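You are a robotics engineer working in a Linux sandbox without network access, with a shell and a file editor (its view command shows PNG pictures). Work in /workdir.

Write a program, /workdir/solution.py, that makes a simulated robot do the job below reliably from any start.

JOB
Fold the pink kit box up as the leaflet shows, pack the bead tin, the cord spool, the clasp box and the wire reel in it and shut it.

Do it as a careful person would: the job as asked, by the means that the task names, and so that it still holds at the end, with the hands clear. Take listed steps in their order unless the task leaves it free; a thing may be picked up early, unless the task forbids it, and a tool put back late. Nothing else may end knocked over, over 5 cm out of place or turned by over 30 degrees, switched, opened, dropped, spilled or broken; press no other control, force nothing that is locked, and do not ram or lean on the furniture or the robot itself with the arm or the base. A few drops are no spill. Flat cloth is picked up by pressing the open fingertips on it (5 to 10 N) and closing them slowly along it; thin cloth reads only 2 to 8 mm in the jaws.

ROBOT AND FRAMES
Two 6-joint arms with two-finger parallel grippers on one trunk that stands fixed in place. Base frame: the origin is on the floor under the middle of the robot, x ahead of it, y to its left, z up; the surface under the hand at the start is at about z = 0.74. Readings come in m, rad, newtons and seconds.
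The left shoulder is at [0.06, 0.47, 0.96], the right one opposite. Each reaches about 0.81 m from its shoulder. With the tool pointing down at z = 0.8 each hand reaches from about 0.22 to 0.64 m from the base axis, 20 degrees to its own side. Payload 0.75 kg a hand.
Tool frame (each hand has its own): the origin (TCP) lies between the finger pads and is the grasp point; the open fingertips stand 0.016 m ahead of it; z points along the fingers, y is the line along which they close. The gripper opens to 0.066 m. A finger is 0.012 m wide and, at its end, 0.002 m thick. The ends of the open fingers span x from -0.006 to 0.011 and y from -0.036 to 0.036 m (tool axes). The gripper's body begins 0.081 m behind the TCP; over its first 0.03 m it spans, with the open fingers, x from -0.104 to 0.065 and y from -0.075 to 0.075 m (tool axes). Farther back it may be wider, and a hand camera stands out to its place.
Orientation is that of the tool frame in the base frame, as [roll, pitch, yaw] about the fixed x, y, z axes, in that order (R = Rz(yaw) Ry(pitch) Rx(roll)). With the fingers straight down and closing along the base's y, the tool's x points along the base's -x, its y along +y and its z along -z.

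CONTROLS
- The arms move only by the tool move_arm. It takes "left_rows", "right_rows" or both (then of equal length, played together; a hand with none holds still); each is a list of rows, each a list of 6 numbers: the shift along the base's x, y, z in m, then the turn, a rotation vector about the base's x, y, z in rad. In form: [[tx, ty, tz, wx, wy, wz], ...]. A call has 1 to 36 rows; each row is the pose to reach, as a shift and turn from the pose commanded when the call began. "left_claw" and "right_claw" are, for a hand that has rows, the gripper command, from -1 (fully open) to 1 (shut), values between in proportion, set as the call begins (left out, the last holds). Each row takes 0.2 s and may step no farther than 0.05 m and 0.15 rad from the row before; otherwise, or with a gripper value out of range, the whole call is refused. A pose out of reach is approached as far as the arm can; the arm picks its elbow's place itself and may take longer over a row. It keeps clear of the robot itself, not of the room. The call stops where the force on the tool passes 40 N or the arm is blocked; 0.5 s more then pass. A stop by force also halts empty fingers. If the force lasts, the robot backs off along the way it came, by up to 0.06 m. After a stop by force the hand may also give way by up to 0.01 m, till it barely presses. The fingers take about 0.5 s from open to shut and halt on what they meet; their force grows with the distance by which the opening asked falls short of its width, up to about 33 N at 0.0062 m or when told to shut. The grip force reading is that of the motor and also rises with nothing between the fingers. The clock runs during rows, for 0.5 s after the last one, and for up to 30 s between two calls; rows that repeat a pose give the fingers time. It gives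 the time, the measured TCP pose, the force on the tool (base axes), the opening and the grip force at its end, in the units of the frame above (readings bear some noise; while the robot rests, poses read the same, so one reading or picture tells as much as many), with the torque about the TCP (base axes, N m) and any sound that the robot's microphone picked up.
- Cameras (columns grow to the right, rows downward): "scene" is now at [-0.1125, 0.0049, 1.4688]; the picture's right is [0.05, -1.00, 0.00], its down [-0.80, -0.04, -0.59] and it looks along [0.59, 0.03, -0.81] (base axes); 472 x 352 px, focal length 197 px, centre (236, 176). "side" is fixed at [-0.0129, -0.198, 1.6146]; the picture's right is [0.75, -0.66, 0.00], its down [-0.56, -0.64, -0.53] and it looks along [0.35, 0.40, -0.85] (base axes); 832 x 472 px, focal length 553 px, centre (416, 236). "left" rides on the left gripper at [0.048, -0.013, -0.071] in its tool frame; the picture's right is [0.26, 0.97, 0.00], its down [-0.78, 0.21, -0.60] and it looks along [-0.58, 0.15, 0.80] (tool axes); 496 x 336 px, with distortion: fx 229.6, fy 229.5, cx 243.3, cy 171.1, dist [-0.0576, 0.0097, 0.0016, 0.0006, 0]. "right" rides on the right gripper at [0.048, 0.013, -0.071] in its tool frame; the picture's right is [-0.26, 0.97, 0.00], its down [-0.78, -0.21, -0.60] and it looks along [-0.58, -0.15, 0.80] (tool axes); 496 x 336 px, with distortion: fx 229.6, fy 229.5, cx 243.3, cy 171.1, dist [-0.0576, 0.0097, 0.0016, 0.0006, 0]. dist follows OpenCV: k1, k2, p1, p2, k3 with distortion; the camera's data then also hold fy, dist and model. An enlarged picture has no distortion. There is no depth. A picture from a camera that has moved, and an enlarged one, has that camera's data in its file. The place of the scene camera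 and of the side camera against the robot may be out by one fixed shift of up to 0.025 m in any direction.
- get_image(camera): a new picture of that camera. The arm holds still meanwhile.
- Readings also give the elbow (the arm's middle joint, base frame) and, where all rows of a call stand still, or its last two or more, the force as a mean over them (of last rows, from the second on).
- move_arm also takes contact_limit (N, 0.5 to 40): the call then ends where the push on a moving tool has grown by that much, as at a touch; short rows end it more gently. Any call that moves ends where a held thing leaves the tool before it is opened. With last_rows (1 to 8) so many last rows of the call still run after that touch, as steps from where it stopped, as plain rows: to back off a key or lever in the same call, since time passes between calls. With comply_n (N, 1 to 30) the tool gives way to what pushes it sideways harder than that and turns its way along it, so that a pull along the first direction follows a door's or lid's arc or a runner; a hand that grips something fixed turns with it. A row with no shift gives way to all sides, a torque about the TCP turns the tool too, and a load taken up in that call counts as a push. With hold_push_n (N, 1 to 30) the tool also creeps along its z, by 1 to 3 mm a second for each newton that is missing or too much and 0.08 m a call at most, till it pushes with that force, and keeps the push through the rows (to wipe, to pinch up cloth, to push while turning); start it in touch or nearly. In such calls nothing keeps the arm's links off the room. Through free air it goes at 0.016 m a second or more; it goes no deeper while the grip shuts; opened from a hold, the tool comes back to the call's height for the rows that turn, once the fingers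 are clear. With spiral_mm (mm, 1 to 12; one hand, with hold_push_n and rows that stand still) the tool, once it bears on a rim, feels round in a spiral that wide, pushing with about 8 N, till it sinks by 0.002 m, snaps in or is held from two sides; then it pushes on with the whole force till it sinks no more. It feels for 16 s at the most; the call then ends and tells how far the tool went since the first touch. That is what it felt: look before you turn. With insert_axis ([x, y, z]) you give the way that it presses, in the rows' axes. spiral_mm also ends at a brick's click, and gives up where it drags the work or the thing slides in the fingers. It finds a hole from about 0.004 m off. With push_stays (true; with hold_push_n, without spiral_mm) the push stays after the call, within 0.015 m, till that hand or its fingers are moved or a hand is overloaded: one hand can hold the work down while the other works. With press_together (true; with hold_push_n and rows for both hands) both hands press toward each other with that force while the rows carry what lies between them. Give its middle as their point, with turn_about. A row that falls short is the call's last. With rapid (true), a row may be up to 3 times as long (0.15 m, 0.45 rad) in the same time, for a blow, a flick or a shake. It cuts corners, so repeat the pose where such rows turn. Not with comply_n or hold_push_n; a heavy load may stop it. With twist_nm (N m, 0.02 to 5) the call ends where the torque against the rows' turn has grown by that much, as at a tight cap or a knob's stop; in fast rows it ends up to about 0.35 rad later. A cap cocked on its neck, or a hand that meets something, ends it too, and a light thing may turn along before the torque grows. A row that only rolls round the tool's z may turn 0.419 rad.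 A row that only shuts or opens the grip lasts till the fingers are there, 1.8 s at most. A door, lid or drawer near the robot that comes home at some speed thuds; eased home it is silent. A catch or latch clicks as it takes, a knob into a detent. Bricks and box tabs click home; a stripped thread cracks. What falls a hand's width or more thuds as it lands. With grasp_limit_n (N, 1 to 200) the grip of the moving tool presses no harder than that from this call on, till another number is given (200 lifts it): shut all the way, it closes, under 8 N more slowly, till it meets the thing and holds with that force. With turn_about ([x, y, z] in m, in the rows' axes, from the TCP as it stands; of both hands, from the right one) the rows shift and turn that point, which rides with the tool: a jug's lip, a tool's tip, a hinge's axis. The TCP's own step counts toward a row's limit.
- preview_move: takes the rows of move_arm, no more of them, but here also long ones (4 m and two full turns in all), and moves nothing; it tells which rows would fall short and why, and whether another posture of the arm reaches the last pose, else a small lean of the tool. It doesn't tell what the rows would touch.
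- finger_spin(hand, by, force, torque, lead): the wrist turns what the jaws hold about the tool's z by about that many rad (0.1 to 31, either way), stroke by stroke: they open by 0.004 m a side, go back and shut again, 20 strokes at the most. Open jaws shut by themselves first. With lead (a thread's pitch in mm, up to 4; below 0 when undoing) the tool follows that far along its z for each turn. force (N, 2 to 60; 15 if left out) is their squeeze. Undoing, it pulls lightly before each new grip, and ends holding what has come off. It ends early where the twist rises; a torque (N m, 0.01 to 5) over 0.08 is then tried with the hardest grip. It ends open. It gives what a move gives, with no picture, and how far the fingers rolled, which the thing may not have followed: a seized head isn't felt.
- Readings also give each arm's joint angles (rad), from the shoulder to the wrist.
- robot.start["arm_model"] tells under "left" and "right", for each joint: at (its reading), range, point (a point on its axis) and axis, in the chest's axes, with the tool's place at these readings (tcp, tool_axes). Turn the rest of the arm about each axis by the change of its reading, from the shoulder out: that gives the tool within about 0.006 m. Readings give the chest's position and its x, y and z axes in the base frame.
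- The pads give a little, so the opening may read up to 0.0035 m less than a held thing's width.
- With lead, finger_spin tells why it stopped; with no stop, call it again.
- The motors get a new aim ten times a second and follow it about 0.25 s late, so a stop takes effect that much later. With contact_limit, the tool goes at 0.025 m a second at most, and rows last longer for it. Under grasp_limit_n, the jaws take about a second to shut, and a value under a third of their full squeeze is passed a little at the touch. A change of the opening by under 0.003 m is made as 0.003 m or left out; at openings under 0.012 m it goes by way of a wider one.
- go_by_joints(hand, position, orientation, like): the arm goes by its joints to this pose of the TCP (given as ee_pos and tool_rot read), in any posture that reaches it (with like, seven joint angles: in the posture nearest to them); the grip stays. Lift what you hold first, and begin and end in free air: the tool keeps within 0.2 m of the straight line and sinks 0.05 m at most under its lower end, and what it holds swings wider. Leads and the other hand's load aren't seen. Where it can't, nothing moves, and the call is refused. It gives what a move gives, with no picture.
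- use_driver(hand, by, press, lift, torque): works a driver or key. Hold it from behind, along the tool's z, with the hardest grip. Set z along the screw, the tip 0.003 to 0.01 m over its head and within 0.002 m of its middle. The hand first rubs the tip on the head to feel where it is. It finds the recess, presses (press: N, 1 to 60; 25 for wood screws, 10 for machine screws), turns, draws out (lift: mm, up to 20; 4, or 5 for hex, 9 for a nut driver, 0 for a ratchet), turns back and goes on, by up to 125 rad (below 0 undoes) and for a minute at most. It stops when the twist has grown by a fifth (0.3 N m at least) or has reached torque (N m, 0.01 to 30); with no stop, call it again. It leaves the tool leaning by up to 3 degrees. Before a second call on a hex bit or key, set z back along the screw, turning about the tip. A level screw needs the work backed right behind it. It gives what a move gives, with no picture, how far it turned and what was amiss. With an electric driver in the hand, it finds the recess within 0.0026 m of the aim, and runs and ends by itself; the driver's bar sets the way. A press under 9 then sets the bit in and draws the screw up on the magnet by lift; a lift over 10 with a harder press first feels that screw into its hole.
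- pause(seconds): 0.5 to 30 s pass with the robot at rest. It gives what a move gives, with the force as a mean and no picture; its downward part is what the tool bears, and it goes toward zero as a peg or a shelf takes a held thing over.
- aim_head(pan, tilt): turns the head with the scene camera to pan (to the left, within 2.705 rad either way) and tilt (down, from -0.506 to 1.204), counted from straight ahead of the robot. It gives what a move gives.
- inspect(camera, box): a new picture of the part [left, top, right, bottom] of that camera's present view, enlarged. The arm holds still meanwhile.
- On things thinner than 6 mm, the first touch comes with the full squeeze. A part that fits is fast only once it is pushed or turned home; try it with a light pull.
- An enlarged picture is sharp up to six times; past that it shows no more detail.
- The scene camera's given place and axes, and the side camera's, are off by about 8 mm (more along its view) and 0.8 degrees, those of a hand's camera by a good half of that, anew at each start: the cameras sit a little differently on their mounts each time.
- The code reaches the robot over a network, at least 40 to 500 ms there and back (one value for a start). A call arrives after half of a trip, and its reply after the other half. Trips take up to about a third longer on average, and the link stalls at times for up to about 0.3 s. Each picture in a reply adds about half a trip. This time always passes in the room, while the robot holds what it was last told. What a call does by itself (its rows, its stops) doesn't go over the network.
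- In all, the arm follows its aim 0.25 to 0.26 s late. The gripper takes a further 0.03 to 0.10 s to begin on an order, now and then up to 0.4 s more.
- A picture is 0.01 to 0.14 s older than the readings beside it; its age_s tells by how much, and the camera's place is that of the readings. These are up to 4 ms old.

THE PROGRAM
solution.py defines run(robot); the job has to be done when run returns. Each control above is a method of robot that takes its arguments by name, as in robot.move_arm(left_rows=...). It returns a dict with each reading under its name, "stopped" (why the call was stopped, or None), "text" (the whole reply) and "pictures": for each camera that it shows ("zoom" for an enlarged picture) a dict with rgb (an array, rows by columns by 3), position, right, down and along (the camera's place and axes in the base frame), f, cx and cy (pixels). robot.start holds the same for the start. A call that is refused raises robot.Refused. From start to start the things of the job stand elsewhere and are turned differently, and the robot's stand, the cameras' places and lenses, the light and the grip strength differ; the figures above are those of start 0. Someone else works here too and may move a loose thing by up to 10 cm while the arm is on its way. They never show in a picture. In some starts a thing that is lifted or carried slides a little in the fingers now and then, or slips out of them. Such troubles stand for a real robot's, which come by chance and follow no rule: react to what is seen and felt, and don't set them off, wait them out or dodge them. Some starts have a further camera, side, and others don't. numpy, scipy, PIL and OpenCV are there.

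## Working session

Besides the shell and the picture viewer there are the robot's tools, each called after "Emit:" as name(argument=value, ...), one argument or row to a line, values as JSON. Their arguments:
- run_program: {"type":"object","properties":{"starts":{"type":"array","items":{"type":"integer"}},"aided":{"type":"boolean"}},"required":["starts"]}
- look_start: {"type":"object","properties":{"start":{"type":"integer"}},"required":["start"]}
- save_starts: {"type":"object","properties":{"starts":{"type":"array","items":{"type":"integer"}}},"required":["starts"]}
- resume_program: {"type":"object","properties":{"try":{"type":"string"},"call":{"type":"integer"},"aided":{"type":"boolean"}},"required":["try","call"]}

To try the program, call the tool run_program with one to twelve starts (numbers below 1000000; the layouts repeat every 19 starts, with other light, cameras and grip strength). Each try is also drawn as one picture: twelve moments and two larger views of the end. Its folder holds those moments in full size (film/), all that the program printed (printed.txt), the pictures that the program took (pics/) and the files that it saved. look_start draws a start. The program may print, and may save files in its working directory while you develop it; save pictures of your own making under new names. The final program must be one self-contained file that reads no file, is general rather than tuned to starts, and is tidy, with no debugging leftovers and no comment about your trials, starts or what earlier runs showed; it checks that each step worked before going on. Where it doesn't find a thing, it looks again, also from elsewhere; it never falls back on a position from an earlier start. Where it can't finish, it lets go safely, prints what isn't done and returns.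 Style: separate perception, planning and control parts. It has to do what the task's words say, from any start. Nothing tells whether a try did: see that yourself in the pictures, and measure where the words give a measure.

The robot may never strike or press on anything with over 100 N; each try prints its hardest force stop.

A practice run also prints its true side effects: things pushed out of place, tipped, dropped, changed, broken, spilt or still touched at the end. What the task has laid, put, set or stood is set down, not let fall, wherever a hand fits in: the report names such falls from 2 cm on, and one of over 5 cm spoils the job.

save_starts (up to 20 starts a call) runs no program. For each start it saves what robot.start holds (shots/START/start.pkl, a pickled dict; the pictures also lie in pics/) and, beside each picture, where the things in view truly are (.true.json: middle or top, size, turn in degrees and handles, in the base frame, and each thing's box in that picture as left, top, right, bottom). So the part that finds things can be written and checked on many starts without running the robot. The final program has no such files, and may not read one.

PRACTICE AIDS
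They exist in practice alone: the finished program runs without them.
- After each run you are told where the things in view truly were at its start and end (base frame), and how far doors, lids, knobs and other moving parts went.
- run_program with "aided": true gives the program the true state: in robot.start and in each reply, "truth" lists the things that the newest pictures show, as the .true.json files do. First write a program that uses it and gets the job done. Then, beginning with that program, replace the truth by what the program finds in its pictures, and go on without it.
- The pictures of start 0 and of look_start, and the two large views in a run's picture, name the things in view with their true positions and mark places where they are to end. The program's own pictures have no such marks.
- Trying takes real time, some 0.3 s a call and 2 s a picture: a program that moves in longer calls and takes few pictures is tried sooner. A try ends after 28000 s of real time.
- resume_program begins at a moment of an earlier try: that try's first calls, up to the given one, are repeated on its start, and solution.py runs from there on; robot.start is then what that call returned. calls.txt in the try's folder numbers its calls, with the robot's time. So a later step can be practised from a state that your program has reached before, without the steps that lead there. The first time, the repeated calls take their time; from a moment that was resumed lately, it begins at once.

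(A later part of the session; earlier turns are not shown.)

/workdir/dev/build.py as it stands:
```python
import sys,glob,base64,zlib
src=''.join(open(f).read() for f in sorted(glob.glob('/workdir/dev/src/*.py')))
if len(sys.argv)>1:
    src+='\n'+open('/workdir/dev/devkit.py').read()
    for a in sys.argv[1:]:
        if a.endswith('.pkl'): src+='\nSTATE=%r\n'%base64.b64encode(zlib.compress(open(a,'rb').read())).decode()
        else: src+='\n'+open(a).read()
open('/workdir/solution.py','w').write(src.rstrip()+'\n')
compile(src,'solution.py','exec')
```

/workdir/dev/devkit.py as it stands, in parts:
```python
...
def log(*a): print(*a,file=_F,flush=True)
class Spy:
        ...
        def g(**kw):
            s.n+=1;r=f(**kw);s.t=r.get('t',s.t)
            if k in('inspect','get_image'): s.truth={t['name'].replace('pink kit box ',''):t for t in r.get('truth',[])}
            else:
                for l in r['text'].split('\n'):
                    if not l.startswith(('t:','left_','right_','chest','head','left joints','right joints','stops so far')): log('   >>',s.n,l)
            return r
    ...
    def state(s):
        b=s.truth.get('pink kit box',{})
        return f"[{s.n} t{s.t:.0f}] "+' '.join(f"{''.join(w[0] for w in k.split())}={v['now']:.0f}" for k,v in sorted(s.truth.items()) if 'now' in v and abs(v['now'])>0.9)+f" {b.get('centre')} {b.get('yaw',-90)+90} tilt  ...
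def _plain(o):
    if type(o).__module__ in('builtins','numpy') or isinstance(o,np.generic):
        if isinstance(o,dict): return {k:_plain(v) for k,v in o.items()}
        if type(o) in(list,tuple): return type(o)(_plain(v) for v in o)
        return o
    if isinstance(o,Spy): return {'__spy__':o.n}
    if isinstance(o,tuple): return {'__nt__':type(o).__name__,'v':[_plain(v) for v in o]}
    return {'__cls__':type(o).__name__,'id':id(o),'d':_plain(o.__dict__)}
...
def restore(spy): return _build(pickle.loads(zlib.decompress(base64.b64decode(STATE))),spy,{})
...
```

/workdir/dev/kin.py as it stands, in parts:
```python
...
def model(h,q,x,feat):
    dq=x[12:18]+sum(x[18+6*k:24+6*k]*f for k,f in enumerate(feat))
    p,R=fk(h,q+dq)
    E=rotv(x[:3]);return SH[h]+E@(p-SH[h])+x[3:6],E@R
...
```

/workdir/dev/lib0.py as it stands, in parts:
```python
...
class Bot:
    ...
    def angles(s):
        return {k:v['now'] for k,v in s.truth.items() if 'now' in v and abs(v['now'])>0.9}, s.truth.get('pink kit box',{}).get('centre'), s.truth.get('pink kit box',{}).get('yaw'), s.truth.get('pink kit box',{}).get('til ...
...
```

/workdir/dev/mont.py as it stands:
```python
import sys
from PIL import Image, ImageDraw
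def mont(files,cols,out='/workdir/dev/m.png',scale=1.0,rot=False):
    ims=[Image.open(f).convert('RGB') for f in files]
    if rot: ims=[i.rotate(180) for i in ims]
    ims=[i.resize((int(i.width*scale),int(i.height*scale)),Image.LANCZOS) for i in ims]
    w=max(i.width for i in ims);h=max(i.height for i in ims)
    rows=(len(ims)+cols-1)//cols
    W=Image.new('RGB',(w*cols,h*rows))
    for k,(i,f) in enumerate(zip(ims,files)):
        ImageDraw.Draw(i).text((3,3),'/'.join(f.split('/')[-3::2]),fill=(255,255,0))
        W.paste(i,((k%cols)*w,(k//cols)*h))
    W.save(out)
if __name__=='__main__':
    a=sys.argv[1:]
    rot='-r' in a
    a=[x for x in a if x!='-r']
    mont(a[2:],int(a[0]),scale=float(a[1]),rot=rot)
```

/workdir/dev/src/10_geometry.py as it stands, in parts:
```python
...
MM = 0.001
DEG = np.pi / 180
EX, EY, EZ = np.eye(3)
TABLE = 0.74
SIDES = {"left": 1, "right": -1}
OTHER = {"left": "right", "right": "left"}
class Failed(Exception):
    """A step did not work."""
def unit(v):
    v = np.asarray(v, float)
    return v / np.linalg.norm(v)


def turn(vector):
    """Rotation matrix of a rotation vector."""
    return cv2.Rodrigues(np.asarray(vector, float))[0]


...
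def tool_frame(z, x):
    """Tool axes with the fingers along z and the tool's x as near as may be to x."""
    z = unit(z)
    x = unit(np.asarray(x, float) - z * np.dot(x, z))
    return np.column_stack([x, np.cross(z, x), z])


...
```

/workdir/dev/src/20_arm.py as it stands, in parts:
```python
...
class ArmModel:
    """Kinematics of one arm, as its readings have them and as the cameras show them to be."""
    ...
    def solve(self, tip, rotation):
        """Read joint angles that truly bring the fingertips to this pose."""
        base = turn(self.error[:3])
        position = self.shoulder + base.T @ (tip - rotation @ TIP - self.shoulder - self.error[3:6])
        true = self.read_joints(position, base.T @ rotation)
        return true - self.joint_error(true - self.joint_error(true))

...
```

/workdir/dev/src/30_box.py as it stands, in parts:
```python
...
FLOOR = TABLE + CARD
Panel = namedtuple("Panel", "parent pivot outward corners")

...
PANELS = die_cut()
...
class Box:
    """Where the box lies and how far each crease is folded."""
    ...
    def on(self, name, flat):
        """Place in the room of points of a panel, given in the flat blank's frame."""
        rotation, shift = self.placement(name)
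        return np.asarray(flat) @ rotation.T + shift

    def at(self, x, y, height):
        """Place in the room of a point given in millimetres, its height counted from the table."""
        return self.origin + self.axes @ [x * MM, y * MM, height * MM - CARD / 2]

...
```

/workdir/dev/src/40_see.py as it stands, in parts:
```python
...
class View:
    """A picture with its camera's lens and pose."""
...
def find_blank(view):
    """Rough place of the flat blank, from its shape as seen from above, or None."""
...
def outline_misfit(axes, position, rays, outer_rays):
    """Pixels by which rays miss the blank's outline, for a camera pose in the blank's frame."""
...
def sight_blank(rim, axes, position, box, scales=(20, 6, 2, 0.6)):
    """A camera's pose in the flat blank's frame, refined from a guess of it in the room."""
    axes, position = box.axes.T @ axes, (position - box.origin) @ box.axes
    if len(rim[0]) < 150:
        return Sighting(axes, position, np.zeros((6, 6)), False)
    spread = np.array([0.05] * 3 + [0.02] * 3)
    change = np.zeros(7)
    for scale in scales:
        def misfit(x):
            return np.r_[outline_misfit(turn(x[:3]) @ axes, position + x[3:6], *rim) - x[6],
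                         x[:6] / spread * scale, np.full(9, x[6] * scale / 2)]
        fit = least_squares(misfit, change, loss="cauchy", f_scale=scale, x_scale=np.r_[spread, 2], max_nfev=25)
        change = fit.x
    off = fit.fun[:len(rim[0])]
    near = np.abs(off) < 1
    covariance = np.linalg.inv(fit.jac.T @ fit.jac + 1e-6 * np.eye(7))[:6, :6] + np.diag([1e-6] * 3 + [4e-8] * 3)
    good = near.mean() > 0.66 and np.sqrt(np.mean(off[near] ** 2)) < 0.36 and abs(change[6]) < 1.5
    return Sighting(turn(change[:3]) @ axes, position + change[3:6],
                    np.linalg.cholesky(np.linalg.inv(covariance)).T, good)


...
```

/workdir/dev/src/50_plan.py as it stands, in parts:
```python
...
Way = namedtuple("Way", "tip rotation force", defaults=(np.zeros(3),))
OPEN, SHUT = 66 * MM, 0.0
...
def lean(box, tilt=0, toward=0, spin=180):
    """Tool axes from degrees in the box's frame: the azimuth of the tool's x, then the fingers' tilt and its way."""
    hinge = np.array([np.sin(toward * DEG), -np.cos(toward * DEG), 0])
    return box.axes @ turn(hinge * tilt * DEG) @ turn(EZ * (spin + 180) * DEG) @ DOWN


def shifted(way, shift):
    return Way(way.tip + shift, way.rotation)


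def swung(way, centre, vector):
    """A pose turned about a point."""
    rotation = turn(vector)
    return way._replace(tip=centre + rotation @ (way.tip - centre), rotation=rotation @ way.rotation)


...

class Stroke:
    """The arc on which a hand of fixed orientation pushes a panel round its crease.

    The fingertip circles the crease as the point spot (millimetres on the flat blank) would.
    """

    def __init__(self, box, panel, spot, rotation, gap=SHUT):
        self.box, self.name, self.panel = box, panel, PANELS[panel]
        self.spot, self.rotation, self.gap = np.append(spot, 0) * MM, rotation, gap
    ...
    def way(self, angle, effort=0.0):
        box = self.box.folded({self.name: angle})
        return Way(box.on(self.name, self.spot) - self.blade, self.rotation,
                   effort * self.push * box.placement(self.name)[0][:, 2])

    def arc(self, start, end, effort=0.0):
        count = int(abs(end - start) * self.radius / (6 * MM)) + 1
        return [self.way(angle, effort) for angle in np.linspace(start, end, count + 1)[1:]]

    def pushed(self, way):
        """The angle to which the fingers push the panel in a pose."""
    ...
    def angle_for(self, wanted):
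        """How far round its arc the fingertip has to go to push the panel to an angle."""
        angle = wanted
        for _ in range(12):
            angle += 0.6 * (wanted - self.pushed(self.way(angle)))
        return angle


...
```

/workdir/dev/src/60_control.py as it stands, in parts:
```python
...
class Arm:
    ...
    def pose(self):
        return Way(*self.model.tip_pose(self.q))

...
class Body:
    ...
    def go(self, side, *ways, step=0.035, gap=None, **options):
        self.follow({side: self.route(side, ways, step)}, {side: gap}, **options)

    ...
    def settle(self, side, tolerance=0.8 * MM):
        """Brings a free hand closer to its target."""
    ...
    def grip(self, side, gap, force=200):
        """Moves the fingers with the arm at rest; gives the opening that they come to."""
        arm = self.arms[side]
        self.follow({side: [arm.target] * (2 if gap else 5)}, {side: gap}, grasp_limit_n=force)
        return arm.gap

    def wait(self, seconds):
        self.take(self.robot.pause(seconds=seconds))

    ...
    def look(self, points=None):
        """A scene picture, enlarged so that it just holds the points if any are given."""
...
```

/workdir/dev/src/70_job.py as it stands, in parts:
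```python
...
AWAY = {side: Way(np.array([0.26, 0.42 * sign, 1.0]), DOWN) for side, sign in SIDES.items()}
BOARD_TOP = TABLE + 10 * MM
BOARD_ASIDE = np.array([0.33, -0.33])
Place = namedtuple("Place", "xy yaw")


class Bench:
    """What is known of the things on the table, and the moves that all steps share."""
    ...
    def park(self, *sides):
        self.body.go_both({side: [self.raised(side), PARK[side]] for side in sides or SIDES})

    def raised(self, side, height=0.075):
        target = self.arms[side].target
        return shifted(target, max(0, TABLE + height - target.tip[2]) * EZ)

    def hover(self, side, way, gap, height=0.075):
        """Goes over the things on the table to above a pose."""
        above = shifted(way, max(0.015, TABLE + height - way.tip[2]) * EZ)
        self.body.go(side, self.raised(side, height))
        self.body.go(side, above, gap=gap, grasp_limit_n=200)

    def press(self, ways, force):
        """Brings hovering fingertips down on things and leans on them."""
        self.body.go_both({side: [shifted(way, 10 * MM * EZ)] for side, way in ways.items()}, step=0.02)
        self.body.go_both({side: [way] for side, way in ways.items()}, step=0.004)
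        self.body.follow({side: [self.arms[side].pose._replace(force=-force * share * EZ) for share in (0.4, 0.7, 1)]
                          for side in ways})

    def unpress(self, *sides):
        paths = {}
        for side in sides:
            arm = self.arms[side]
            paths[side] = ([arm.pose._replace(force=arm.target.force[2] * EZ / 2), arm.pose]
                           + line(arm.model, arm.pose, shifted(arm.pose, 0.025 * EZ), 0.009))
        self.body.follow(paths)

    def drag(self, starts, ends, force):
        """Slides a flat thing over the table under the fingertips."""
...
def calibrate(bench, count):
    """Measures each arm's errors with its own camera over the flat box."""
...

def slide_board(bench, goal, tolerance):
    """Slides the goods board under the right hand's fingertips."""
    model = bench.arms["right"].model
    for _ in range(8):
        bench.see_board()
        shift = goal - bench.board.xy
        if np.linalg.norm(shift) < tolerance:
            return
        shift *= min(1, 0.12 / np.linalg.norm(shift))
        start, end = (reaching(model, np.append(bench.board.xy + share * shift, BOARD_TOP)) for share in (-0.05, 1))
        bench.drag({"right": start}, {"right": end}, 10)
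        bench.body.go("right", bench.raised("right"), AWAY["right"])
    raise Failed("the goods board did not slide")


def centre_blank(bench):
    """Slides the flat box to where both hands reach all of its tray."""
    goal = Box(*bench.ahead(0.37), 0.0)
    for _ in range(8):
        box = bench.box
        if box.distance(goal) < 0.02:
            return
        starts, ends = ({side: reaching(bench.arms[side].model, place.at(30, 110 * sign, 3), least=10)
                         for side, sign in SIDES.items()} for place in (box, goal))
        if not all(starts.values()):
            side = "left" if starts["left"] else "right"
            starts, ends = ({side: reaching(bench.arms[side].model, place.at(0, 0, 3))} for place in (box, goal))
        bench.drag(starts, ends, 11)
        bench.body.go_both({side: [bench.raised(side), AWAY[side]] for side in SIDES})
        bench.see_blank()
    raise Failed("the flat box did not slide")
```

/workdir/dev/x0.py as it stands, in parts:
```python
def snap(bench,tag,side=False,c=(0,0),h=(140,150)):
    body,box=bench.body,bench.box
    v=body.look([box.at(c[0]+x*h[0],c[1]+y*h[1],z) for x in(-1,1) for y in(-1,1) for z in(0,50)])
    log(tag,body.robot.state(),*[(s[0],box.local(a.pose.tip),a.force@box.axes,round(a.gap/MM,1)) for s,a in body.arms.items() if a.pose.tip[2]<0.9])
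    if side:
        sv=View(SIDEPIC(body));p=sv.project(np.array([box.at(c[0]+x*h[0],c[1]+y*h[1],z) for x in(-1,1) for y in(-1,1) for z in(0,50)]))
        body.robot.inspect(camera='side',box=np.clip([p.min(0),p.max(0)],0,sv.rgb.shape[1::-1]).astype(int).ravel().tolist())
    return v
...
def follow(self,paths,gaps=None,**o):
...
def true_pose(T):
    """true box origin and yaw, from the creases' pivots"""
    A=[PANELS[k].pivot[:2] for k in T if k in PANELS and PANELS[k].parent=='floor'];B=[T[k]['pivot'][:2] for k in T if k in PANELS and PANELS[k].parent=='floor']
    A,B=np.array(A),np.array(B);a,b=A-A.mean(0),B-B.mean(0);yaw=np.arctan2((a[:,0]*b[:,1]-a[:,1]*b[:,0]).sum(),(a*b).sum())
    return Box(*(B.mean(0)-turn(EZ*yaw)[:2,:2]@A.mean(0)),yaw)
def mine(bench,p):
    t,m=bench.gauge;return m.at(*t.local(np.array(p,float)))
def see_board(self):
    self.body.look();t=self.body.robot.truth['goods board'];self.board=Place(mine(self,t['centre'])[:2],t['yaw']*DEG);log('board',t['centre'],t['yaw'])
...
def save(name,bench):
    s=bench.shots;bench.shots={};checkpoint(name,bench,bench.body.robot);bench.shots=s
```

```bash
cd /workdir; for d in runs/026*; do echo $d; cut -c1-200 $d/out.txt | head -70; done
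```

```text
runs/026_start6
Traceback (most recent call last):
  File "solution.py", line 917, in run
    try: main(Spy(robot))
         ~~~~^^^^^^^^^^^^
  File "solution.py", line 1001, in main
    get_bearings(bench);bench.body.look();bench.gauge=(true_pose(robot.truth),bench.box)
    ~~~~~~~~~~~~^^^^^^^
  File "solution.py", line 818, in get_bearings
    raise Failed("the flat box was not found")
<run_path>.Failed: the flat box was not found

runs/026_start7
blank 360.0 180.0 -36.0 [21 t34]  [0.348, 0.189, 0.741] -35.0 tilt 0
cal left 4 5 [-0.9  1.1 -0.   1.1 -0.4 -0.   0.1  0.  -0.1  0.6  0.3 -0.5 -0.1 -0.2 -0.2 -0.4 -0.2 -0.   0.  -0.1  0.3 -0.4 -0.1 -0.   0.3 -0.1  0.2  0.2  0.2  0.3] 2
blank 360.0 180.0 -36.0 [35 t68]  [0.348, 0.189, 0.741] -35.0 tilt 0
cal right 4 5 [ 0.6  1.3  0.   0.8 -0.6  0.2  0.1 -0.6  0.8  0.2  0.  -0.3  0.1  0.3 -0.2 -0.7  0.4  2.3  0.  -0.6  0.1  0.2 -0.4  0.   0.  -1.1 -0.7 -0.1 -0.1 -0.4] 3
CHECKPOINT cal call 35
board [0.338, -0.168, 0.745] -5.0
board [0.338, -0.168, 0.745] -5.0
     . 38 r e[ 4.9 -4.2  5.9] f[3.7 0.3 2.2]
     . 39 r e[ 0.4  1.  -0.9] f[-3.5 -4.2  1.2]
     . 40 r e[-0.3  0.2  0.1] f[0.1 0.7 0.9]
     . 41 r e[-0.2  0.1  0.6] f[-0.9 -0.8  6.7]
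     . 42 r e[-0.1  0.  -0.1] f[-2.4 -3.7 10.4]
     . 43 r e[-3.1 -6.6 -3.8] f[ 4.5  2.4 -2.3]
     . 44 r e[ 0.9 -0.4  0.1] f[-0.2 -1.3 -2.9]
     . 45 r e[ 1.6  1.8 -1.7] f[-1.1  0.7 -2.5]
board [0.336, -0.196, 0.745] -5.0
     . 47 r e[ 1.3  1.7 -0.7] f[-0.1  1.5 -2.2]
     . 48 r e[-0.1 -1.   2.1] f[-3.1 -3.9  0.6]
     . 49 r e[ 0.8 -0.5  1.3] f[1.2 1.4 2.5]
     . 50 r e[ 0.8 -0.7  0.5] f[1.6 0.1 6. ]
     . 51 r e[-0.  -0.1 -0.1] f[1.5 2.6 6.7]
     . 52 r e[-3.7 -6.9 -4.2] f[ 2.6  2.3 -2.9]
     . 53 r e[ 1.   0.  -0.5] f[-1.8  0.  -3. ]
     . 54 r e[-0.2  0.3 -1.7] f[-1.8  0.9 -2.3]
board [0.334, -0.22, 0.745] -4.0
     . 56 r e[-0.5  0.1 -0.5] f[-0.3  1.8 -3. ]
     . 57 r e[-0.9 -1.7  1.2] f[-3.8 -3.7  0.6]
     . 58 r e[0.  0.3 0.5] f[1.2 1.1 1.2]
     . 59 r e[-0.9 -0.5  0.5] f[-0.4  0.6  1.9]
     . 60 r e[ 0.   0.  -0.1] f[3.5 4.  5. ]
     . 61 r e[ 0.2 -1.  -0.5] f[2.3 4.9 1.5]
     . 62 r e[-0.2 -0.6 -0.5] f[-0.9 -0.1 -3. ]
     . 63 r e[-0.1  1.8 -1.9] f[-1.3  1.  -3.7]
board [0.326, -0.256, 0.745] 2.0
     . 65 r e[-0.6  1.3 -0.7] f[-0.2  1.  -2.7]
     . 66 r e[-0.1 -0.4  0.3] f[-3.5 -3.   0.3]
     . 67 r e[-0.8 -1.   0.7] f[0.6 0.7 1.7]
     . 68 r e[-1.2 -1.6 -0.1] f[-0.7 -0.9  3.7]
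     . 69 r e[-0.  -0.1 -0. ] f[4.  2.3 5.6]
     . 70 r e[-1.5 -0.7 -0.1] f[3.2 6.3 0.9]
     . 71 r e[-0.3 -0.4 -0.7] f[-0.5 -1.  -2.4]
     . 72 r e[ 2.1  1.1 -0.9] f[-0.9  1.2 -4.1]
board [0.327, -0.272, 0.745] 2.0
     . 74 r e[ 1.8  0.8 -0.3] f[-1.2  1.5 -2. ]
     . 75 r e[ 0.6 -2.6 -1.1] f[-3.3 -3.5  1.1]
     . 76 r e[ 0.9 -2.   0.4] f[1.4 0.3 2.8]
     . 77 r e[-0.2 -2.4  0.1] f[ 1.3 -1.5  2.3]
     . 78 r e[ 0.  -0.1  0.1] f[3.5 4.8 3.4]
     . 79 r e[-1.3 -2.6 -0.3] f[ 2.7  3.6 -0.4]
     . 80 r e[ 0.  -0.3  0.2] f[ 0.7 -0.1 -3.3]
     . 81 r e[ 1.9 -0.1 -0.9] f[-0.1  1.3 -2.5]
board [0.326, -0.281, 0.745] 2.0
     . 83 r e[ 1.5 -0.1  0.5] f[-0.2  0.8 -2.7]
     . 84 r e[-0.7 -1.3 -0.2] f[-3.2 -2.6  0.8]
     . 85 r e[-0.8 -0.9  0.1] f[0.8 0.1 1.4]
     . 86 r e[-0.7 -1.9 -0. ] f[ 0.6 -1.5  3.4]
     . 87 r e[-0.  -0.1 -0. ] f[3.4 4.  3.9]
     . 88 r e[-1.9 -1.9 -0.1] f[1.9 5.1 2.7]
     . 89 r e[ 0.3 -0.4  1.4] f[-0.3  0.7 -3.9]
     . 90 r e[ 0.4  0.5 -0.1] f[-0.7  0.4 -3.1]
board [0.326, -0.291, 0.745] 2.0
     . 92 r e[0.3 0.3 0.4] f[ 0.2  1.2 -3.4]
     . 93 r e[-0.9  0.5  1. ] f[-3.9 -2.8  0.7]
     . 94 r e[-0.8  0.2  1.1] f[0.7 0.7 1.5]
     . 95 r e[-1.1  0.1  0.3] f[0.1 1.1 2.2]
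     . 96 r e[-1.4 -1.  -0.4] f[4.3 1.7 6.2]
     . 97 r e[-0.9 -1.9 -0.1] f[2.2 4.9 1.9]
     . 98 r e[ 0.4 -1.3  1.1] f[-1.3 -0.1 -2.8]
     . 99 r e[-1.6  0.6 -1.2] f[-0.1  0.7 -2.4]
board [0.326, -0.297, 0.745] 3.0
```

```bash
cd /workdir; ls runs/026_start6/pics; python3 dev/mont.py 3 1.0 $(ls runs/026_start6/pics/*.png | sed -n '5,10p')
```

```text
000_left.json
000_left.png
000_right.json
000_right.png
000_scene.json
000_scene.png
000_side.json
000_side.png
005_scene.json
005_scene.png
006_zoom.json
006_zoom.png
007_zoom.json
007_zoom.png
009_scene.json
009_scene.png
010_zoom.json
010_zoom.png
011_zoom.json
011_zoom.png
013_scene.json
013_scene.png
014_zoom.json
014_zoom.png
015_zoom.json
015_zoom.png
```

View /workdir/dev/m.png

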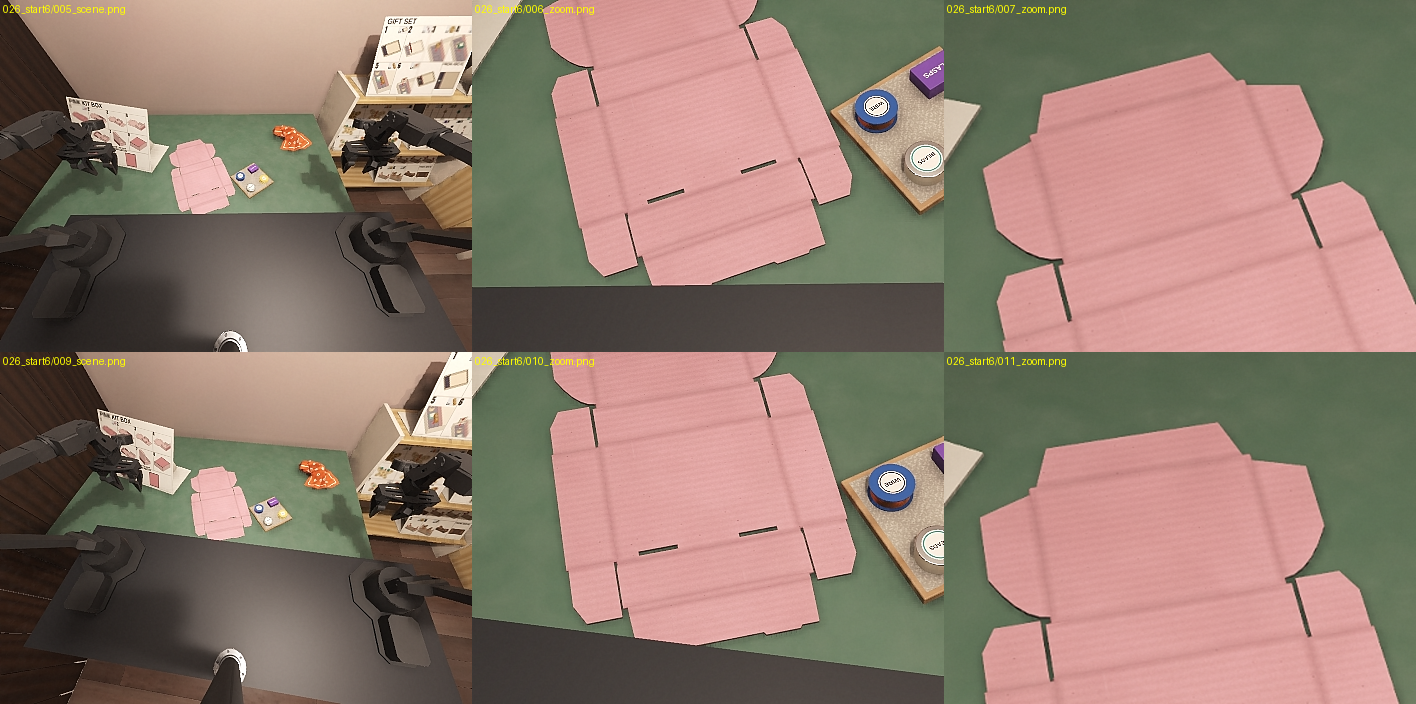

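```bash
cd /workdir; cat > dev/off.py <<'E'
import glob,json,pickle,sys,os
from PIL import Image
exec(''.join(open(f).read() for f in sorted(glob.glob('/workdir/dev/src/*.py'))))
np.set_printoptions(precision=2,suppress=True,linewidth=170)
def load(f):
    d=json.load(open(f[:-4]+'.json'));d['rgb']=np.array(Image.open(f).convert('RGB'));return View(d)
E
cat > /tmp/a.py <<'E'
exec(open('/workdir/dev/off.py').read())
d='/workdir/runs/026_start6/pics/'
sc=load(d+'005_scene.png');box=find_blank(sc);print(box.x,box.y,box.yaw/DEG)
vs=[load(d+f) for f in('006_zoom.png','007_zoom.png')]
rim=[np.vstack(r) for r in zip(*map(card_rim,vs))]
s=sight_blank(rim,sc.axes,sc.position,box)
off=outline_misfit(s.axes,s.position,*rim);m=np.median(off);print(s.good,len(off),m,[(np.abs(off-m)<k).mean() for k in(.5,1,2,5,15)],np.sqrt(np.mean((off-m)[np.abs(off-m)<1]**2)))
E
python3 /tmp/a.py
```

```text
0.37000000000000066 0.1600000000000008 21.0
False 1732 0.5650083978008589 [np.float64(0.6876443418013857), np.float64(0.8631639722863741), np.float64(0.9024249422632794), np.float64(0.9041570438799076), np.float64(0.9041570438799076)] 0.37192361534076995
```

```bash
cd /workdir; python3 - <<'E'
p='dev/src/40_see.py';s=open(p).read()
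s=s.replace("near.mean() > 0.66 and np.sqrt(np.mean(off[near] ** 2)) < 0.36","near.mean() > 0.6 and np.sqrt(np.mean(off[near] ** 2)) < 0.45")
open(p,'w').write(s)
p='dev/src/70_job.py';s=open(p).read()
a=s.index('def slide_board');b=s.index('def centre_blank')
s=s[:a]+'''def slide_board(bench, goal, tolerance):
    """Pushes the goods board by its edge with the right hand's open fingers."""
    body = bench.body
    for _ in range(6):
        bench.see_board()
        if np.linalg.norm(goal - bench.board.xy) < tolerance:
            return
        start, end = board_push(bench.arms["right"].model, bench.board, goal)
        bench.hover("right", start, OPEN)
        body.go("right", shifted(start, 0.012 * EZ))
        body.go("right", start, step=0.004)
        body.go("right", end, shifted(end, 0.008 * unit(start.tip - end.tip)), step=0.009)
        body.go("right", bench.raised("right"), AWAY["right"])
    raise Failed("the goods board did not slide")


'''+s[b:]
s=s.replace('Place = namedtuple("Place", "xy yaw")\n','').replace('BOARD_TOP = TABLE + 10 * MM\n','').replace("bench.drag(starts, ends, 11)","bench.drag(starts, ends, 13)")
open(p,'w').write(s)
p='dev/src/30_box.py';s=open(p).read()
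s=s.replace('Panel = namedtuple','BOARD_HALF, BOARD_TOP = 75 * MM, TABLE + 10 * MM\nPlace = namedtuple("Place", "xy yaw")\nPanel = namedtuple')
open(p,'w').write(s)
p='dev/src/50_plan.py';s=open(p).read()
s=s.replace('class Stroke:','''def easier(model, way):
    """Of a pose and its twin with the fingers swapped, the one that rolls the wrist less."""
    return min((way, way._replace(rotation=way.rotation @ turn(EZ * np.pi))),
               key=lambda twin: abs(model.solve(*twin[:2])[5]))


def board_push(model, board, goal):
    """Start and end of a push with open fingers on an edge, or astride a corner, of the goods board."""
    shift = np.append(goal - board.xy, 0)
    heading = np.arctan2(shift[1], shift[0])
    eighth = round((heading - board.yaw) / (45 * DEG))
    facing = board.yaw + eighth * 45 * DEG
    forward, course = turn(EZ * facing)[:, 0], turn(EZ * np.clip(heading, facing - 0.2, facing + 0.2))[:, 0]
    behind = (BOARD_HALF * np.sqrt(2) - OPEN / 2 if eighth % 2 else BOARD_HALF) + 6.5 * MM
    touch = easier(model, Way(np.append(board.xy, TABLE + 5 * MM) - behind * forward, tool_frame(-EZ, forward)))
    return shifted(touch, -0.012 * forward), shifted(touch, (shift @ course) * course)


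class Stroke:''')
open(p,'w').write(s)
E
cat > /tmp/a.py <<'E'
exec(open('/workdir/dev/off.py').read())
m=ArmModel('right',[0.06,-0.47,0.96])
for s in range(19):
    th={}
    for f in glob.glob(f'/workdir/shots/{s}/pics/*.true.json'):
        for t in json.load(open(f))['things']: th[t['name']]=t
    if 'goods board' not in th: continue
    t=th['goods board'];b=Place(np.array(t['centre'][:2]),t['yaw']*DEG)
    a,e=board_push(m,b,BOARD_ASIDE);print(s,b.xy,a.tip[:2],np.linalg.norm(a.tip[:2]-m.shoulder[:2]).round(3),m.solve(*a[:2]),b.xy+(e.tip-a.tip)[:2],th['pink kit box']['centre'][:2],th['pink kit box']['yaw']+90)
E
python3 /tmp/a.py
```

```text
0 [ 0.38 -0.06] [0.36 0.03] 0.581 [ 1.03  1.1   0.75  0.    1.29 -0.71] [ 0.37 -0.34] [0.274, 0.224] -23.0
1 [ 0.33 -0.22] [ 0.34 -0.13] 0.442 [ 0.89  0.63  1.69  0.    0.82 -0.61] [ 0.33 -0.34] [0.273, 0.038] 8.0
2 [ 0.33 -0.1 ] [ 0.3  -0.01] 0.519 [ 1.09  0.84  1.26  0.    1.03 -0.76] [ 0.35 -0.34] [0.364, 0.168] 14.0
3 [ 0.37 -0.13] [ 0.35 -0.04] 0.52 [ 0.97  0.85  1.26  0.    1.04 -0.77] [ 0.37 -0.34] [0.369, 0.145] 22.0
4 [ 0.46 -0.27] [ 0.52 -0.2 ] 0.532 [ 0.53  0.89  1.17  0.    1.08 -0.29] [ 0.34 -0.36] [0.353, -0.049] 10.0
5 [ 0.39 -0.08] [ 0.43 -0.  ] 0.597 [ 0.9   1.23  0.49  0.    1.43 -0.15] [ 0.3  -0.33] [0.332, 0.147] 23.0
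6 [ 0.4 -0.1] [ 0.41 -0.01] 0.58 [ 0.93  1.1   0.76  0.    1.29 -0.49] [ 0.33 -0.34] [0.392, 0.145] 21.0
7 [ 0.34 -0.17] [ 0.35 -0.07] 0.488 [ 0.95  0.75  1.45  0.    0.94 -0.54] [ 0.33 -0.34] [0.348, 0.189] -35.0
8 [ 0.42 -0.12] [ 0.45 -0.02] 0.591 [ 0.86  1.17  0.6   0.    1.37 -0.45] [ 0.33 -0.34] [0.344, 0.175] -7.0
9 [ 0.39 -0.11] [ 0.44 -0.03] 0.582 [ 0.86  1.11  0.72  0.    1.31 -0.15] [ 0.3  -0.33] [0.357, 0.127] 5.0
10 [ 0.39 -0.05] [0.4  0.04] 0.616 [ 0.98  1.37  0.2   0.    1.57 -0.43] [ 0.33 -0.34] [0.28, 0.178] -2.0
11 [ 0.34 -0.11] [ 0.38 -0.03] 0.545 [ 0.95  0.94  1.08  0.    1.13 -0.24] [ 0.3  -0.34] [0.321, 0.228] 22.0
12 [ 0.39 -0.2 ] [ 0.44 -0.12] 0.514 [ 0.74  0.83  1.29  0.    1.02 -0.22] [ 0.32 -0.34] [0.344, 0.076] 16.0
13 [ 0.43 -0.15] [ 0.48 -0.07] 0.574 [ 0.76  1.07  0.81  0.    1.26 -0.34] [ 0.32 -0.34] [0.322, 0.128] 27.0
14 [ 0.4  -0.27] [ 0.49 -0.24] 0.487 [0.5  0.75 1.46 0.   0.94 0.15] [ 0.31 -0.32] [0.297, 0.018] -29.0
15 [ 0.39 -0.08] [0.43 0.  ] 0.601 [ 0.9   1.3   0.34  0.    1.5  -0.21] [ 0.32 -0.34] [0.296, 0.262] -6.0
16 [ 0.41 -0.13] [ 0.47 -0.06] 0.581 [ 0.79  1.1   0.74  0.    1.3  -0.12] [ 0.31 -0.33] [0.384, 0.142] 15.0
17 [ 0.37 -0.17] [ 0.38 -0.08] 0.507 [ 0.89  0.81  1.34  0.    1.   -0.56] [ 0.33 -0.34] [0.297, 0.116] -24.0
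```

```bash
cd /workdir; python3 - <<'E'
p='dev/src/50_plan.py';s=open(p).read()
s=s.replace('''    touch = easier(model, Way(np.append(board.xy, TABLE + 5 * MM) - behind * forward, tool_frame(-EZ, forward)))
''','''    tip = np.append(board.xy, TABLE + 5 * MM) - behind * forward
    slope = 0.22 if np.linalg.norm((tip - model.shoulder)[:2]) > 0.54 else 0
    touch = easier(model, Way(tip, tool_frame(-EZ - slope * forward, forward)))
''')
open(p,'w').write(s)
E
cat > dev/x.py <<'E'
def main(robot):
    global VERBOSE
    bench=restore(robot);bench.shots={s:[] for s in SIDES}
    VERBOSE=True
    bench.see_board();bench.board_home=bench.board
    slide_board(bench,BOARD_ASIDE,0.045)
    centre_blank(bench)
    VERBOSE=False
    calibrate(bench,10)
    bench.body.look();bench.gauge=(true_pose(robot.truth),bench.box)
    save('ready',bench)
E
python3 dev/build.py dev/x0.py dev/x.py runs/026_start7/ck_cal.pkl
```

```text
(no output)
```

Emit:
resume_program(
  try="026_start7",
  call=35,
  aided=true,
)

```text
start 7: the program ran to its end; ended at 241 s after 84 calls; force stops 0; side effects: kit board was pushed out of place; picture: runs/027_start7/film.png
truly, at the start (base frame, m): pink kit box middle [0.348, 0.189, 0.741], turned -125.0 degrees; bead tin middle [0.381, -0.132, 0.759], turned -5.0 degrees; pink kit box inside top [0.349, 0.188, 0.743], turned -125.0 degrees; cord spool middle [0.302, -0.125, 0.759], turned -5.0 degrees; clasp box middle [0.294, -0.204, 0.759], turned -5.0 degrees; wire reel middle [0.374, -0.212, 0.758], turned -5.0 degrees; pink kit box right side middle [0.284, 0.099, 0.741], turned to 0.0 degrees (shut 90.0, open 0.0); pink kit box right back ear middle [0.361, 0.044, 0.741], turned to 0.0 degrees (shut 90.0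, open 0.0); pink kit box back wall middle [0.425, 0.134, 0.741], turned to -0.0 degrees (shut 90.0, open 0.0); goods board middle [0.338, -0.168, 0.745], turned -5.0 degrees; pink kit box right front ear middle [0.204, 0.155, 0.741], turned to -0.0 degrees (shut 90.0, open 0.0); pink kit box front wall middle [0.27, 0.244, 0.741], turned to -0.0 degrees (shut 90.0, open 0.0); pink kit box right lid wing middle [0.443, -0.002, 0.741], turned to 0.0 degrees (shut 90.0, open 0.0); pink kit box wall top middle [0.248, 0.259, 0.741], turned to -0.0 degrees (shut 90.0, open 0.0); pink kit box lid middle [0.499, 0.081, 0.741], turned to 0.0 degrees (shut 90.0, open 0.0); pink kit box left side middle [0.411, 0.278, 0.741], turned to 0.0 degrees (shut 90.0, open 0.0)
truly, at the end (base frame, m): pink kit box middle [0.369, 0.008, 0.742], turned -91.0 degrees; bead tin middle [0.366, -0.278, 0.759], turned -5.0 degrees; pink kit box inside top [0.371, 0.008, 0.743], turned -91.0 degrees; cord spool middle [0.287, -0.271, 0.759], turned -5.0 degrees; clasp box middle [0.28, -0.351, 0.759], turned -5.0 degrees; wire reel middle [0.36, -0.357, 0.758], turned -5.0 degrees; goods board middle [0.323, -0.314, 0.745], turned -5.0 degrees; pink kit box left front ear middle [0.273, 0.119, 0.742], turned to 0.1 degrees (shut 90.0, open 0.0); pink kit box right front ear middle [0.271, -0.101, 0.742], turned to 0.1 degrees (shut 90.0, open 0.0); kit box leaflet middle [0.613, 0.543, 0.873], turned -86.0 degrees; pink kit box right side middle [0.368, -0.102, 0.742], turned to -0.0 degrees (shut 90.0, open 0.0); pink kit box left side middle [0.37, 0.118, 0.742], turned to -0.0 degrees (shut 90.0, open 0.0)
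truly, parts that move: pink kit box right side turns from 90 (shut) to 0 (open) degrees: 0 at the start, 0 to 0 on the way, -0 at the end; pink kit box right back ear turns from 90 (shut) to 0 (open) degrees: 0 at the start, 0 to 0.1 on the way, 0.1 at the end; pink kit box back wall turns from 90 (shut) to 0 (open) degrees: -0 at the start, -0 to -0 on the way, -0 at the end; pink kit box right front ear turns from 90 (shut) to 0 (open) degrees: -0 at the start, -0 to 0.1 on the way, 0.1 at the end; pink kit box front wall turns from 90 (shut) to 0 (open) degrees: -0 at the start, -0 to -0 on the way, 0 at the end; pink kit box right lid wing turns from 90 (shut) to 0 (open) degrees: 0 at the start, 0 to 0 on the way, 0 at the end; pink kit box wall top turns from 90 (shut) to 0 (open) degrees: -0 at the start, -0 to -0 on the way, -0 at the end; pink kit box lid turns from 90 (shut) to 0 (open) degrees: 0 at the start, 0 to 0 on the way, 0 at the end
```

```bash
cd /workdir; for d in runs/027*; do echo $d; cut -c1-200 $d/out.txt | head -70; done
```

```text
runs/027_start7
board [0.338, -0.168, 0.745] -5.0
board [0.338, -0.168, 0.745] -5.0
     . 38 r e[ 4.8 -4.4  5.8] f[ 3.4 -0.8  2.7]
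     . 39 r e[ 0.6  0.4 -0.5] f[-2.2 -3.2  0.7]
     . 40 r e[0.7 0.3 0. ] f[0.2 0.  1.9]
     . 41 r e[-0.3  0.2 -0.1] f[0.  1.1 1.3]
     . 42 r e[ 0.1 -0.4 -0.9] f[-2.9 -3.4  1.3]
     . 43 r e[-0.1  1.  -0.5] f[-0.8 -0.2 -2.5]
board [0.323, -0.314, 0.745] -5.0
     . 45 l e[-0.4 -2.1 -0.7] f[ 2.9 -1.2  2.2]
     . 46 l e[ 0.   1.9 -0.1] f[-4.8  3.   1. ]
     . 47 r e[0.2 0.8 1. ] f[ 1.4  0.6 -1.3]
     . 48 r e[-1.2  0.5 -0.4] f[ -4.5 -10.1   0.5]
     . 49 l e[-1.7  2.  -0.7] f[-0.2  1.   0.8] r e[-1.7  0.6  1. ] f[0.8 0.8 1.5]
     . 50 l e[-2.4  2.4  0.5] f[-4.2  4.7  8.5] r e[-1.9 -0.2  3.1] f[-2.7 -5.6  8. ]
     . 51 l e[-0.2 -0.1  0.1] f[ 3.3 -3.   4. ] r e[-0.4 -0.5  0.1] f[3.7 7.9 3.2]
     . 52 l e[-2.7 -3.8  0.4] f[-0.6  6.   9.2] r e[ 3.  -5.8 -1. ] f[2.2 6.5 3.6]
     . 53 l e[-0.8 -1.9  1.3] f[ 0.   0.2 -3.1] r e[-1.7 -2.3 -2.1] f[-1.1 -0.2 -2.6]
     . 54 l e[ 0.9  0.3 -1.8] f[-0.6 -0.2 -2.9] r e[ 1.1  0.6 -0.1] f[ 2.2  2.6 -0.8]
blank 370.9 9.7 -4.8 [57 t113]  [0.36, 0.019, 0.742] -4.0 tilt 0
     . 58 l e[ 0.7  0.5 -0.4] f[-0.7 -0.5 -2.4]
     . 59 l e[-1.3 -1.6  0.4] f[-3.7  3.4  1.1]
     . 60 r e[1.2 0.1 0.3] f[ 1.1  2.4 -0.2]
     . 61 r e[-0.7 -0.1  0.9] f[-3.1 -5.5  0.1]
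     . 62 l e[-1.1 -1.5  0.6] f[ 1.7 -1.   1.2] r e[-1.1 -0.3  0.7] f[0.9 0.7 1.7]
     . 63 l e[-1.1 -1.6  1.3] f[ 0.1 -0.3  2.1] r e[-1.4 -0.6  1.9] f[-1.3 -2.   5.6]
     . 64 l e[-0.1  0.1 -0.2] f[ 2.8 -1.2  4.2] r e[-0.2 -0.1 -0. ] f[4.2 5.6 2.7]
     . 65 l e[ 1.1  3.  -0.4] f[-5.  10.4 14.7] r e[ 0.9 -0.7 -0.1] f[-9.8 -2.7 15. ]
     . 66 l e[0.3 0.6 0.6] f[-0.1  0.8 -1.9] r e[-0.1 -0.  -0.5] f[-0.6 -0.6 -2.8]
     . 67 l e[-1.  -2.  -0.9] f[-0.3 -0.2 -3. ] r e[1.1 1.2 0.7] f[ 1.5  0.9 -0.5]
blank 379.5 -2.1 -1.2 [70 t135]  [0.369, 0.008, 0.742] -1.0 tilt 0
blank 379.5 -2.1 -1.2 [94 t179]  [0.369, 0.008, 0.742] -1.0 tilt 0
cal left 9 10 [ 0.3  1.8 -0.1  1.2 -0.4  0.2 -0.   0.1 -0.1  0.7 -0.  -0.7 -0.2 -0.7  0.1 -0.5 -0.3 -0.2 -0.   0.3 -0.3 -0.7 -0.1  0.  -0.  -0.   0.2  0.5  0.3  0.4] 5
blank 379.5 -2.0 -1.2 [118 t234]  [0.369, 0.008, 0.742] -1.0 tilt 0
cal right 6 10 [-0.3  2.   0.   0.7 -0.5  0.4  0.1 -0.5  0.8  0.3  0.1 -0.6  0.  -0.   0.3 -0.8  0.4  2.2  0.  -0.5 -0.5 -0.2  0.4 -0.   0.5  1.3  0.4 -0.1 -0.1  0.2] 5
CHECKPOINT ready call 119
```

```bash
cd /workdir; cat > dev/src/75_fold.py <<'E'
# ======================================================================== the job: folding

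BLADE_GAP = 50 * MM


def lift_by_ear(bench, side):
    """Pinches a front ear of the flat box by its edges and raises it; gives the pose in which to let go."""
    body, arm = bench.body, bench.arms[side]
    way = Way(bench.box.at(-127.5, 109.7 * SIDES[side], 0), lean(bench.box))
    bench.hover(side, way, 42 * MM)
    body.go(side, shifted(way, 0.016 * EZ))
    body.go(side, shifted(way, 0.007 * EZ), step=0.004)
    body.settle(side)
    body.go(side, way._replace(force=-3 * EZ), step=0.002)
    arm.target = arm.pose._replace(force=-3 * EZ)
    if not 28 * MM < body.grip(side, SHUT, 10) < 39 * MM:
        raise Failed("the ear was missed")
    body.go(side, shifted(way, 0.034 * EZ), step=0.005)
    return shifted(way, 0.010 * EZ)


def pinch_side(bench, side, x):
    """Takes a standing side wall by its faces."""
    body, box, sign = bench.body, bench.box, SIDES[side]
    way = Way(box.on(side + " side", MM * np.array([x, 110 * sign, 0])),
              lean(box, 90 - box.angles[side + " side"] / DEG, -90 * sign))
    above = shifted(way, -0.035 * way.rotation[:, 2])
    bench.hover(side, above, 24 * MM)
    body.go(side, above, way, step=0.012)
    body.settle(side, 1.5 * MM)
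    body.grip(side, SHUT, 20)
    return way


def tip_by_side(bench, side, x, rise, roll):
    """Tips the box outward by a standing side wall; gives the pose in which to let go."""
    box, sign = bench.box, SIDES[side]
    way = pinch_side(bench, side, x)

    def tipped(share):
        return shifted(swung(way, box.at(x, 86.5 * sign, 0), -sign * share * roll * box.axes[:, 0]), share * rise * EZ)
    bench.body.go(side, tipped(0.5), tipped(1), step=0.005)
    return tipped(0.4)


def slide_under(bench, side, stroke, inward, release):
    """Slides a fingertip under the panel that the other hand holds up, which then lets go."""
    body, helper = bench.body, OTHER[side]
    under = shifted(stroke.way(0), 5 * MM * EZ)
    before = shifted(under, -0.03 * inward)
    bench.hover(side, before, stroke.gap)
    body.go(side, shifted(before, 0.012 * EZ))
    body.go(side, before, under, step=0.006)
    body.go(helper, release, step=0.006)
    body.grip(helper, max(bench.arms[helper].gap + 7 * MM, 20 * MM))
    body.go(helper, shifted(release, -0.04 * release.rotation[:, 2]), step=0.012)


def hold_down(bench, side, x, y, tilt=30, force=18):
    way = Way(bench.box.at(x, y, 3), lean(bench.box, tilt, -90 * SIDES[side]))
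    bench.hover(side, way, SHUT)
    bench.press({side: way}, force)


def crease(bench, side, stroke, start, angle):
    """Pushes a panel to an angle, holds it while the crease sets and lets it spring back; gives the angle reached."""
    body, arm = bench.body, bench.arms[side]
    end = stroke.angle_for(angle)
    body.follow({side: stroke.arc(start, end - 4 * DEG, effort=1)})
    lead = end - 4 * DEG
    for _ in range(4):
        lack = angle - stroke.pushed(arm.pose)
        if lack < 1.5 * DEG:
            break
        lead = min(lead + lack, end + 25 * DEG)
        body.follow({side: [stroke.way(lead, effort=1)]})
    body.wait(4)
    reached = stroke.pushed(arm.pose)
    bench.note(stroke.name, reached)
    body.follow({side: stroke.arc(lead, stroke.angle_for(0.4 * angle) - 8 * DEG)})
    return reached


def fold_side(bench, side):
    helper, sign, panel = OTHER[side], SIDES[side], side + " side"

    def stroke():
        return Stroke(bench.box, panel, (-10, 121 * sign), lean(bench.box, 45, -90 * sign), BLADE_GAP)
    if bench.box.angles[helper + " side"] < 30 * DEG:
        release = lift_by_ear(bench, helper)
    else:
        release = tip_by_side(bench, helper, 35, 6 * MM, 20 * DEG)
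    bench.note("lifted", 0)
    slide_under(bench, side, stroke(), -sign * bench.box.axes[:, 1], release)
    hold_down(bench, helper, 0, 0)
    bench.see_box()
    crease(bench, side, stroke(), 10 * DEG, 127 * DEG)
    bench.body.go(side, bench.raised(side, 0.09))
    bench.unpress(helper)
    bench.park()
    bench.see_box()


def fold_ear(bench, side, end):
    """end is -1 for the front ear and 1 for the back one."""
    sign, panel = SIDES[side], f"{side} {'back' if end > 0 else 'front'} ear"
    stroke = Stroke(bench.box, panel, (112 * end, 116 * sign), lean(bench.box, 20, -90 * sign))
    start = stroke.angle_for(bench.box.angles[panel]) - 10 * DEG
    bench.hover(side, stroke.way(start), SHUT)
    bench.body.go(side, stroke.way(start), step=0.012)
    crease(bench, side, stroke, start, 135 * DEG)
    bench.body.go(side, bench.raised(side))
    bench.see_box()


def fold_ears(bench, side):
    helper = OTHER[side]
    hold_down(bench, helper, 0, 22 * SIDES[helper], force=13)
    for end in (1, -1):
        fold_ear(bench, side, end)
    bench.unpress(helper)
    bench.park()


E
cat >> dev/x0.py <<'E'
def see_box(self):
    box=self.box
    self.body.look([box.on(n,c*1.12) for n,p in PANELS.items() for c in p.corners if 'lid' not in n or self.whole]);T=self.body.robot.truth
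    t=true_pose(T);g,m=self.gauge
    self.box=Box(*mine(self,t.origin)[:2],t.yaw-g.yaw+m.yaw,box.angles|{k:v['now']*DEG for k,v in T.items() if 'now' in v})
    log('box',self.body.robot.state())
    record(self)
def record(self):
    r=self.body.robot
    pickle.dump(dict(truth=r.truth,axes=self.body.scene.axes,position=self.body.scene.position,box=_plain(self.box),hands={s:(tuple(a.pose[:2]),a.gap) for s,a in self.arms.items()}),open(f'seen_{r.n:03d}.pkl','wb'))
Bench.whole=False
if not hasattr(Bench,'see_box'): Bench.see_box=see_box
def note(self,name,a): snap(self,f'{name} {a/DEG:.0f}',c=(60,0) if self.whole else (0,0),h=(200,130) if self.whole else (140,150))
Bench.note=note
E
cat > dev/x.py <<'E'
def main(robot):
    global VERBOSE
    bench=restore(robot)
    bench.park()
    fold_side(bench,'right');save('right',bench)
    fold_side(bench,'left');save('sides',bench)
    fold_ears(bench,'left');fold_ears(bench,'right');save('ears',bench)
E
python3 dev/build.py dev/x0.py dev/x.py runs/027_start7/ck_ready.pkl
```

```text
(no output)
```

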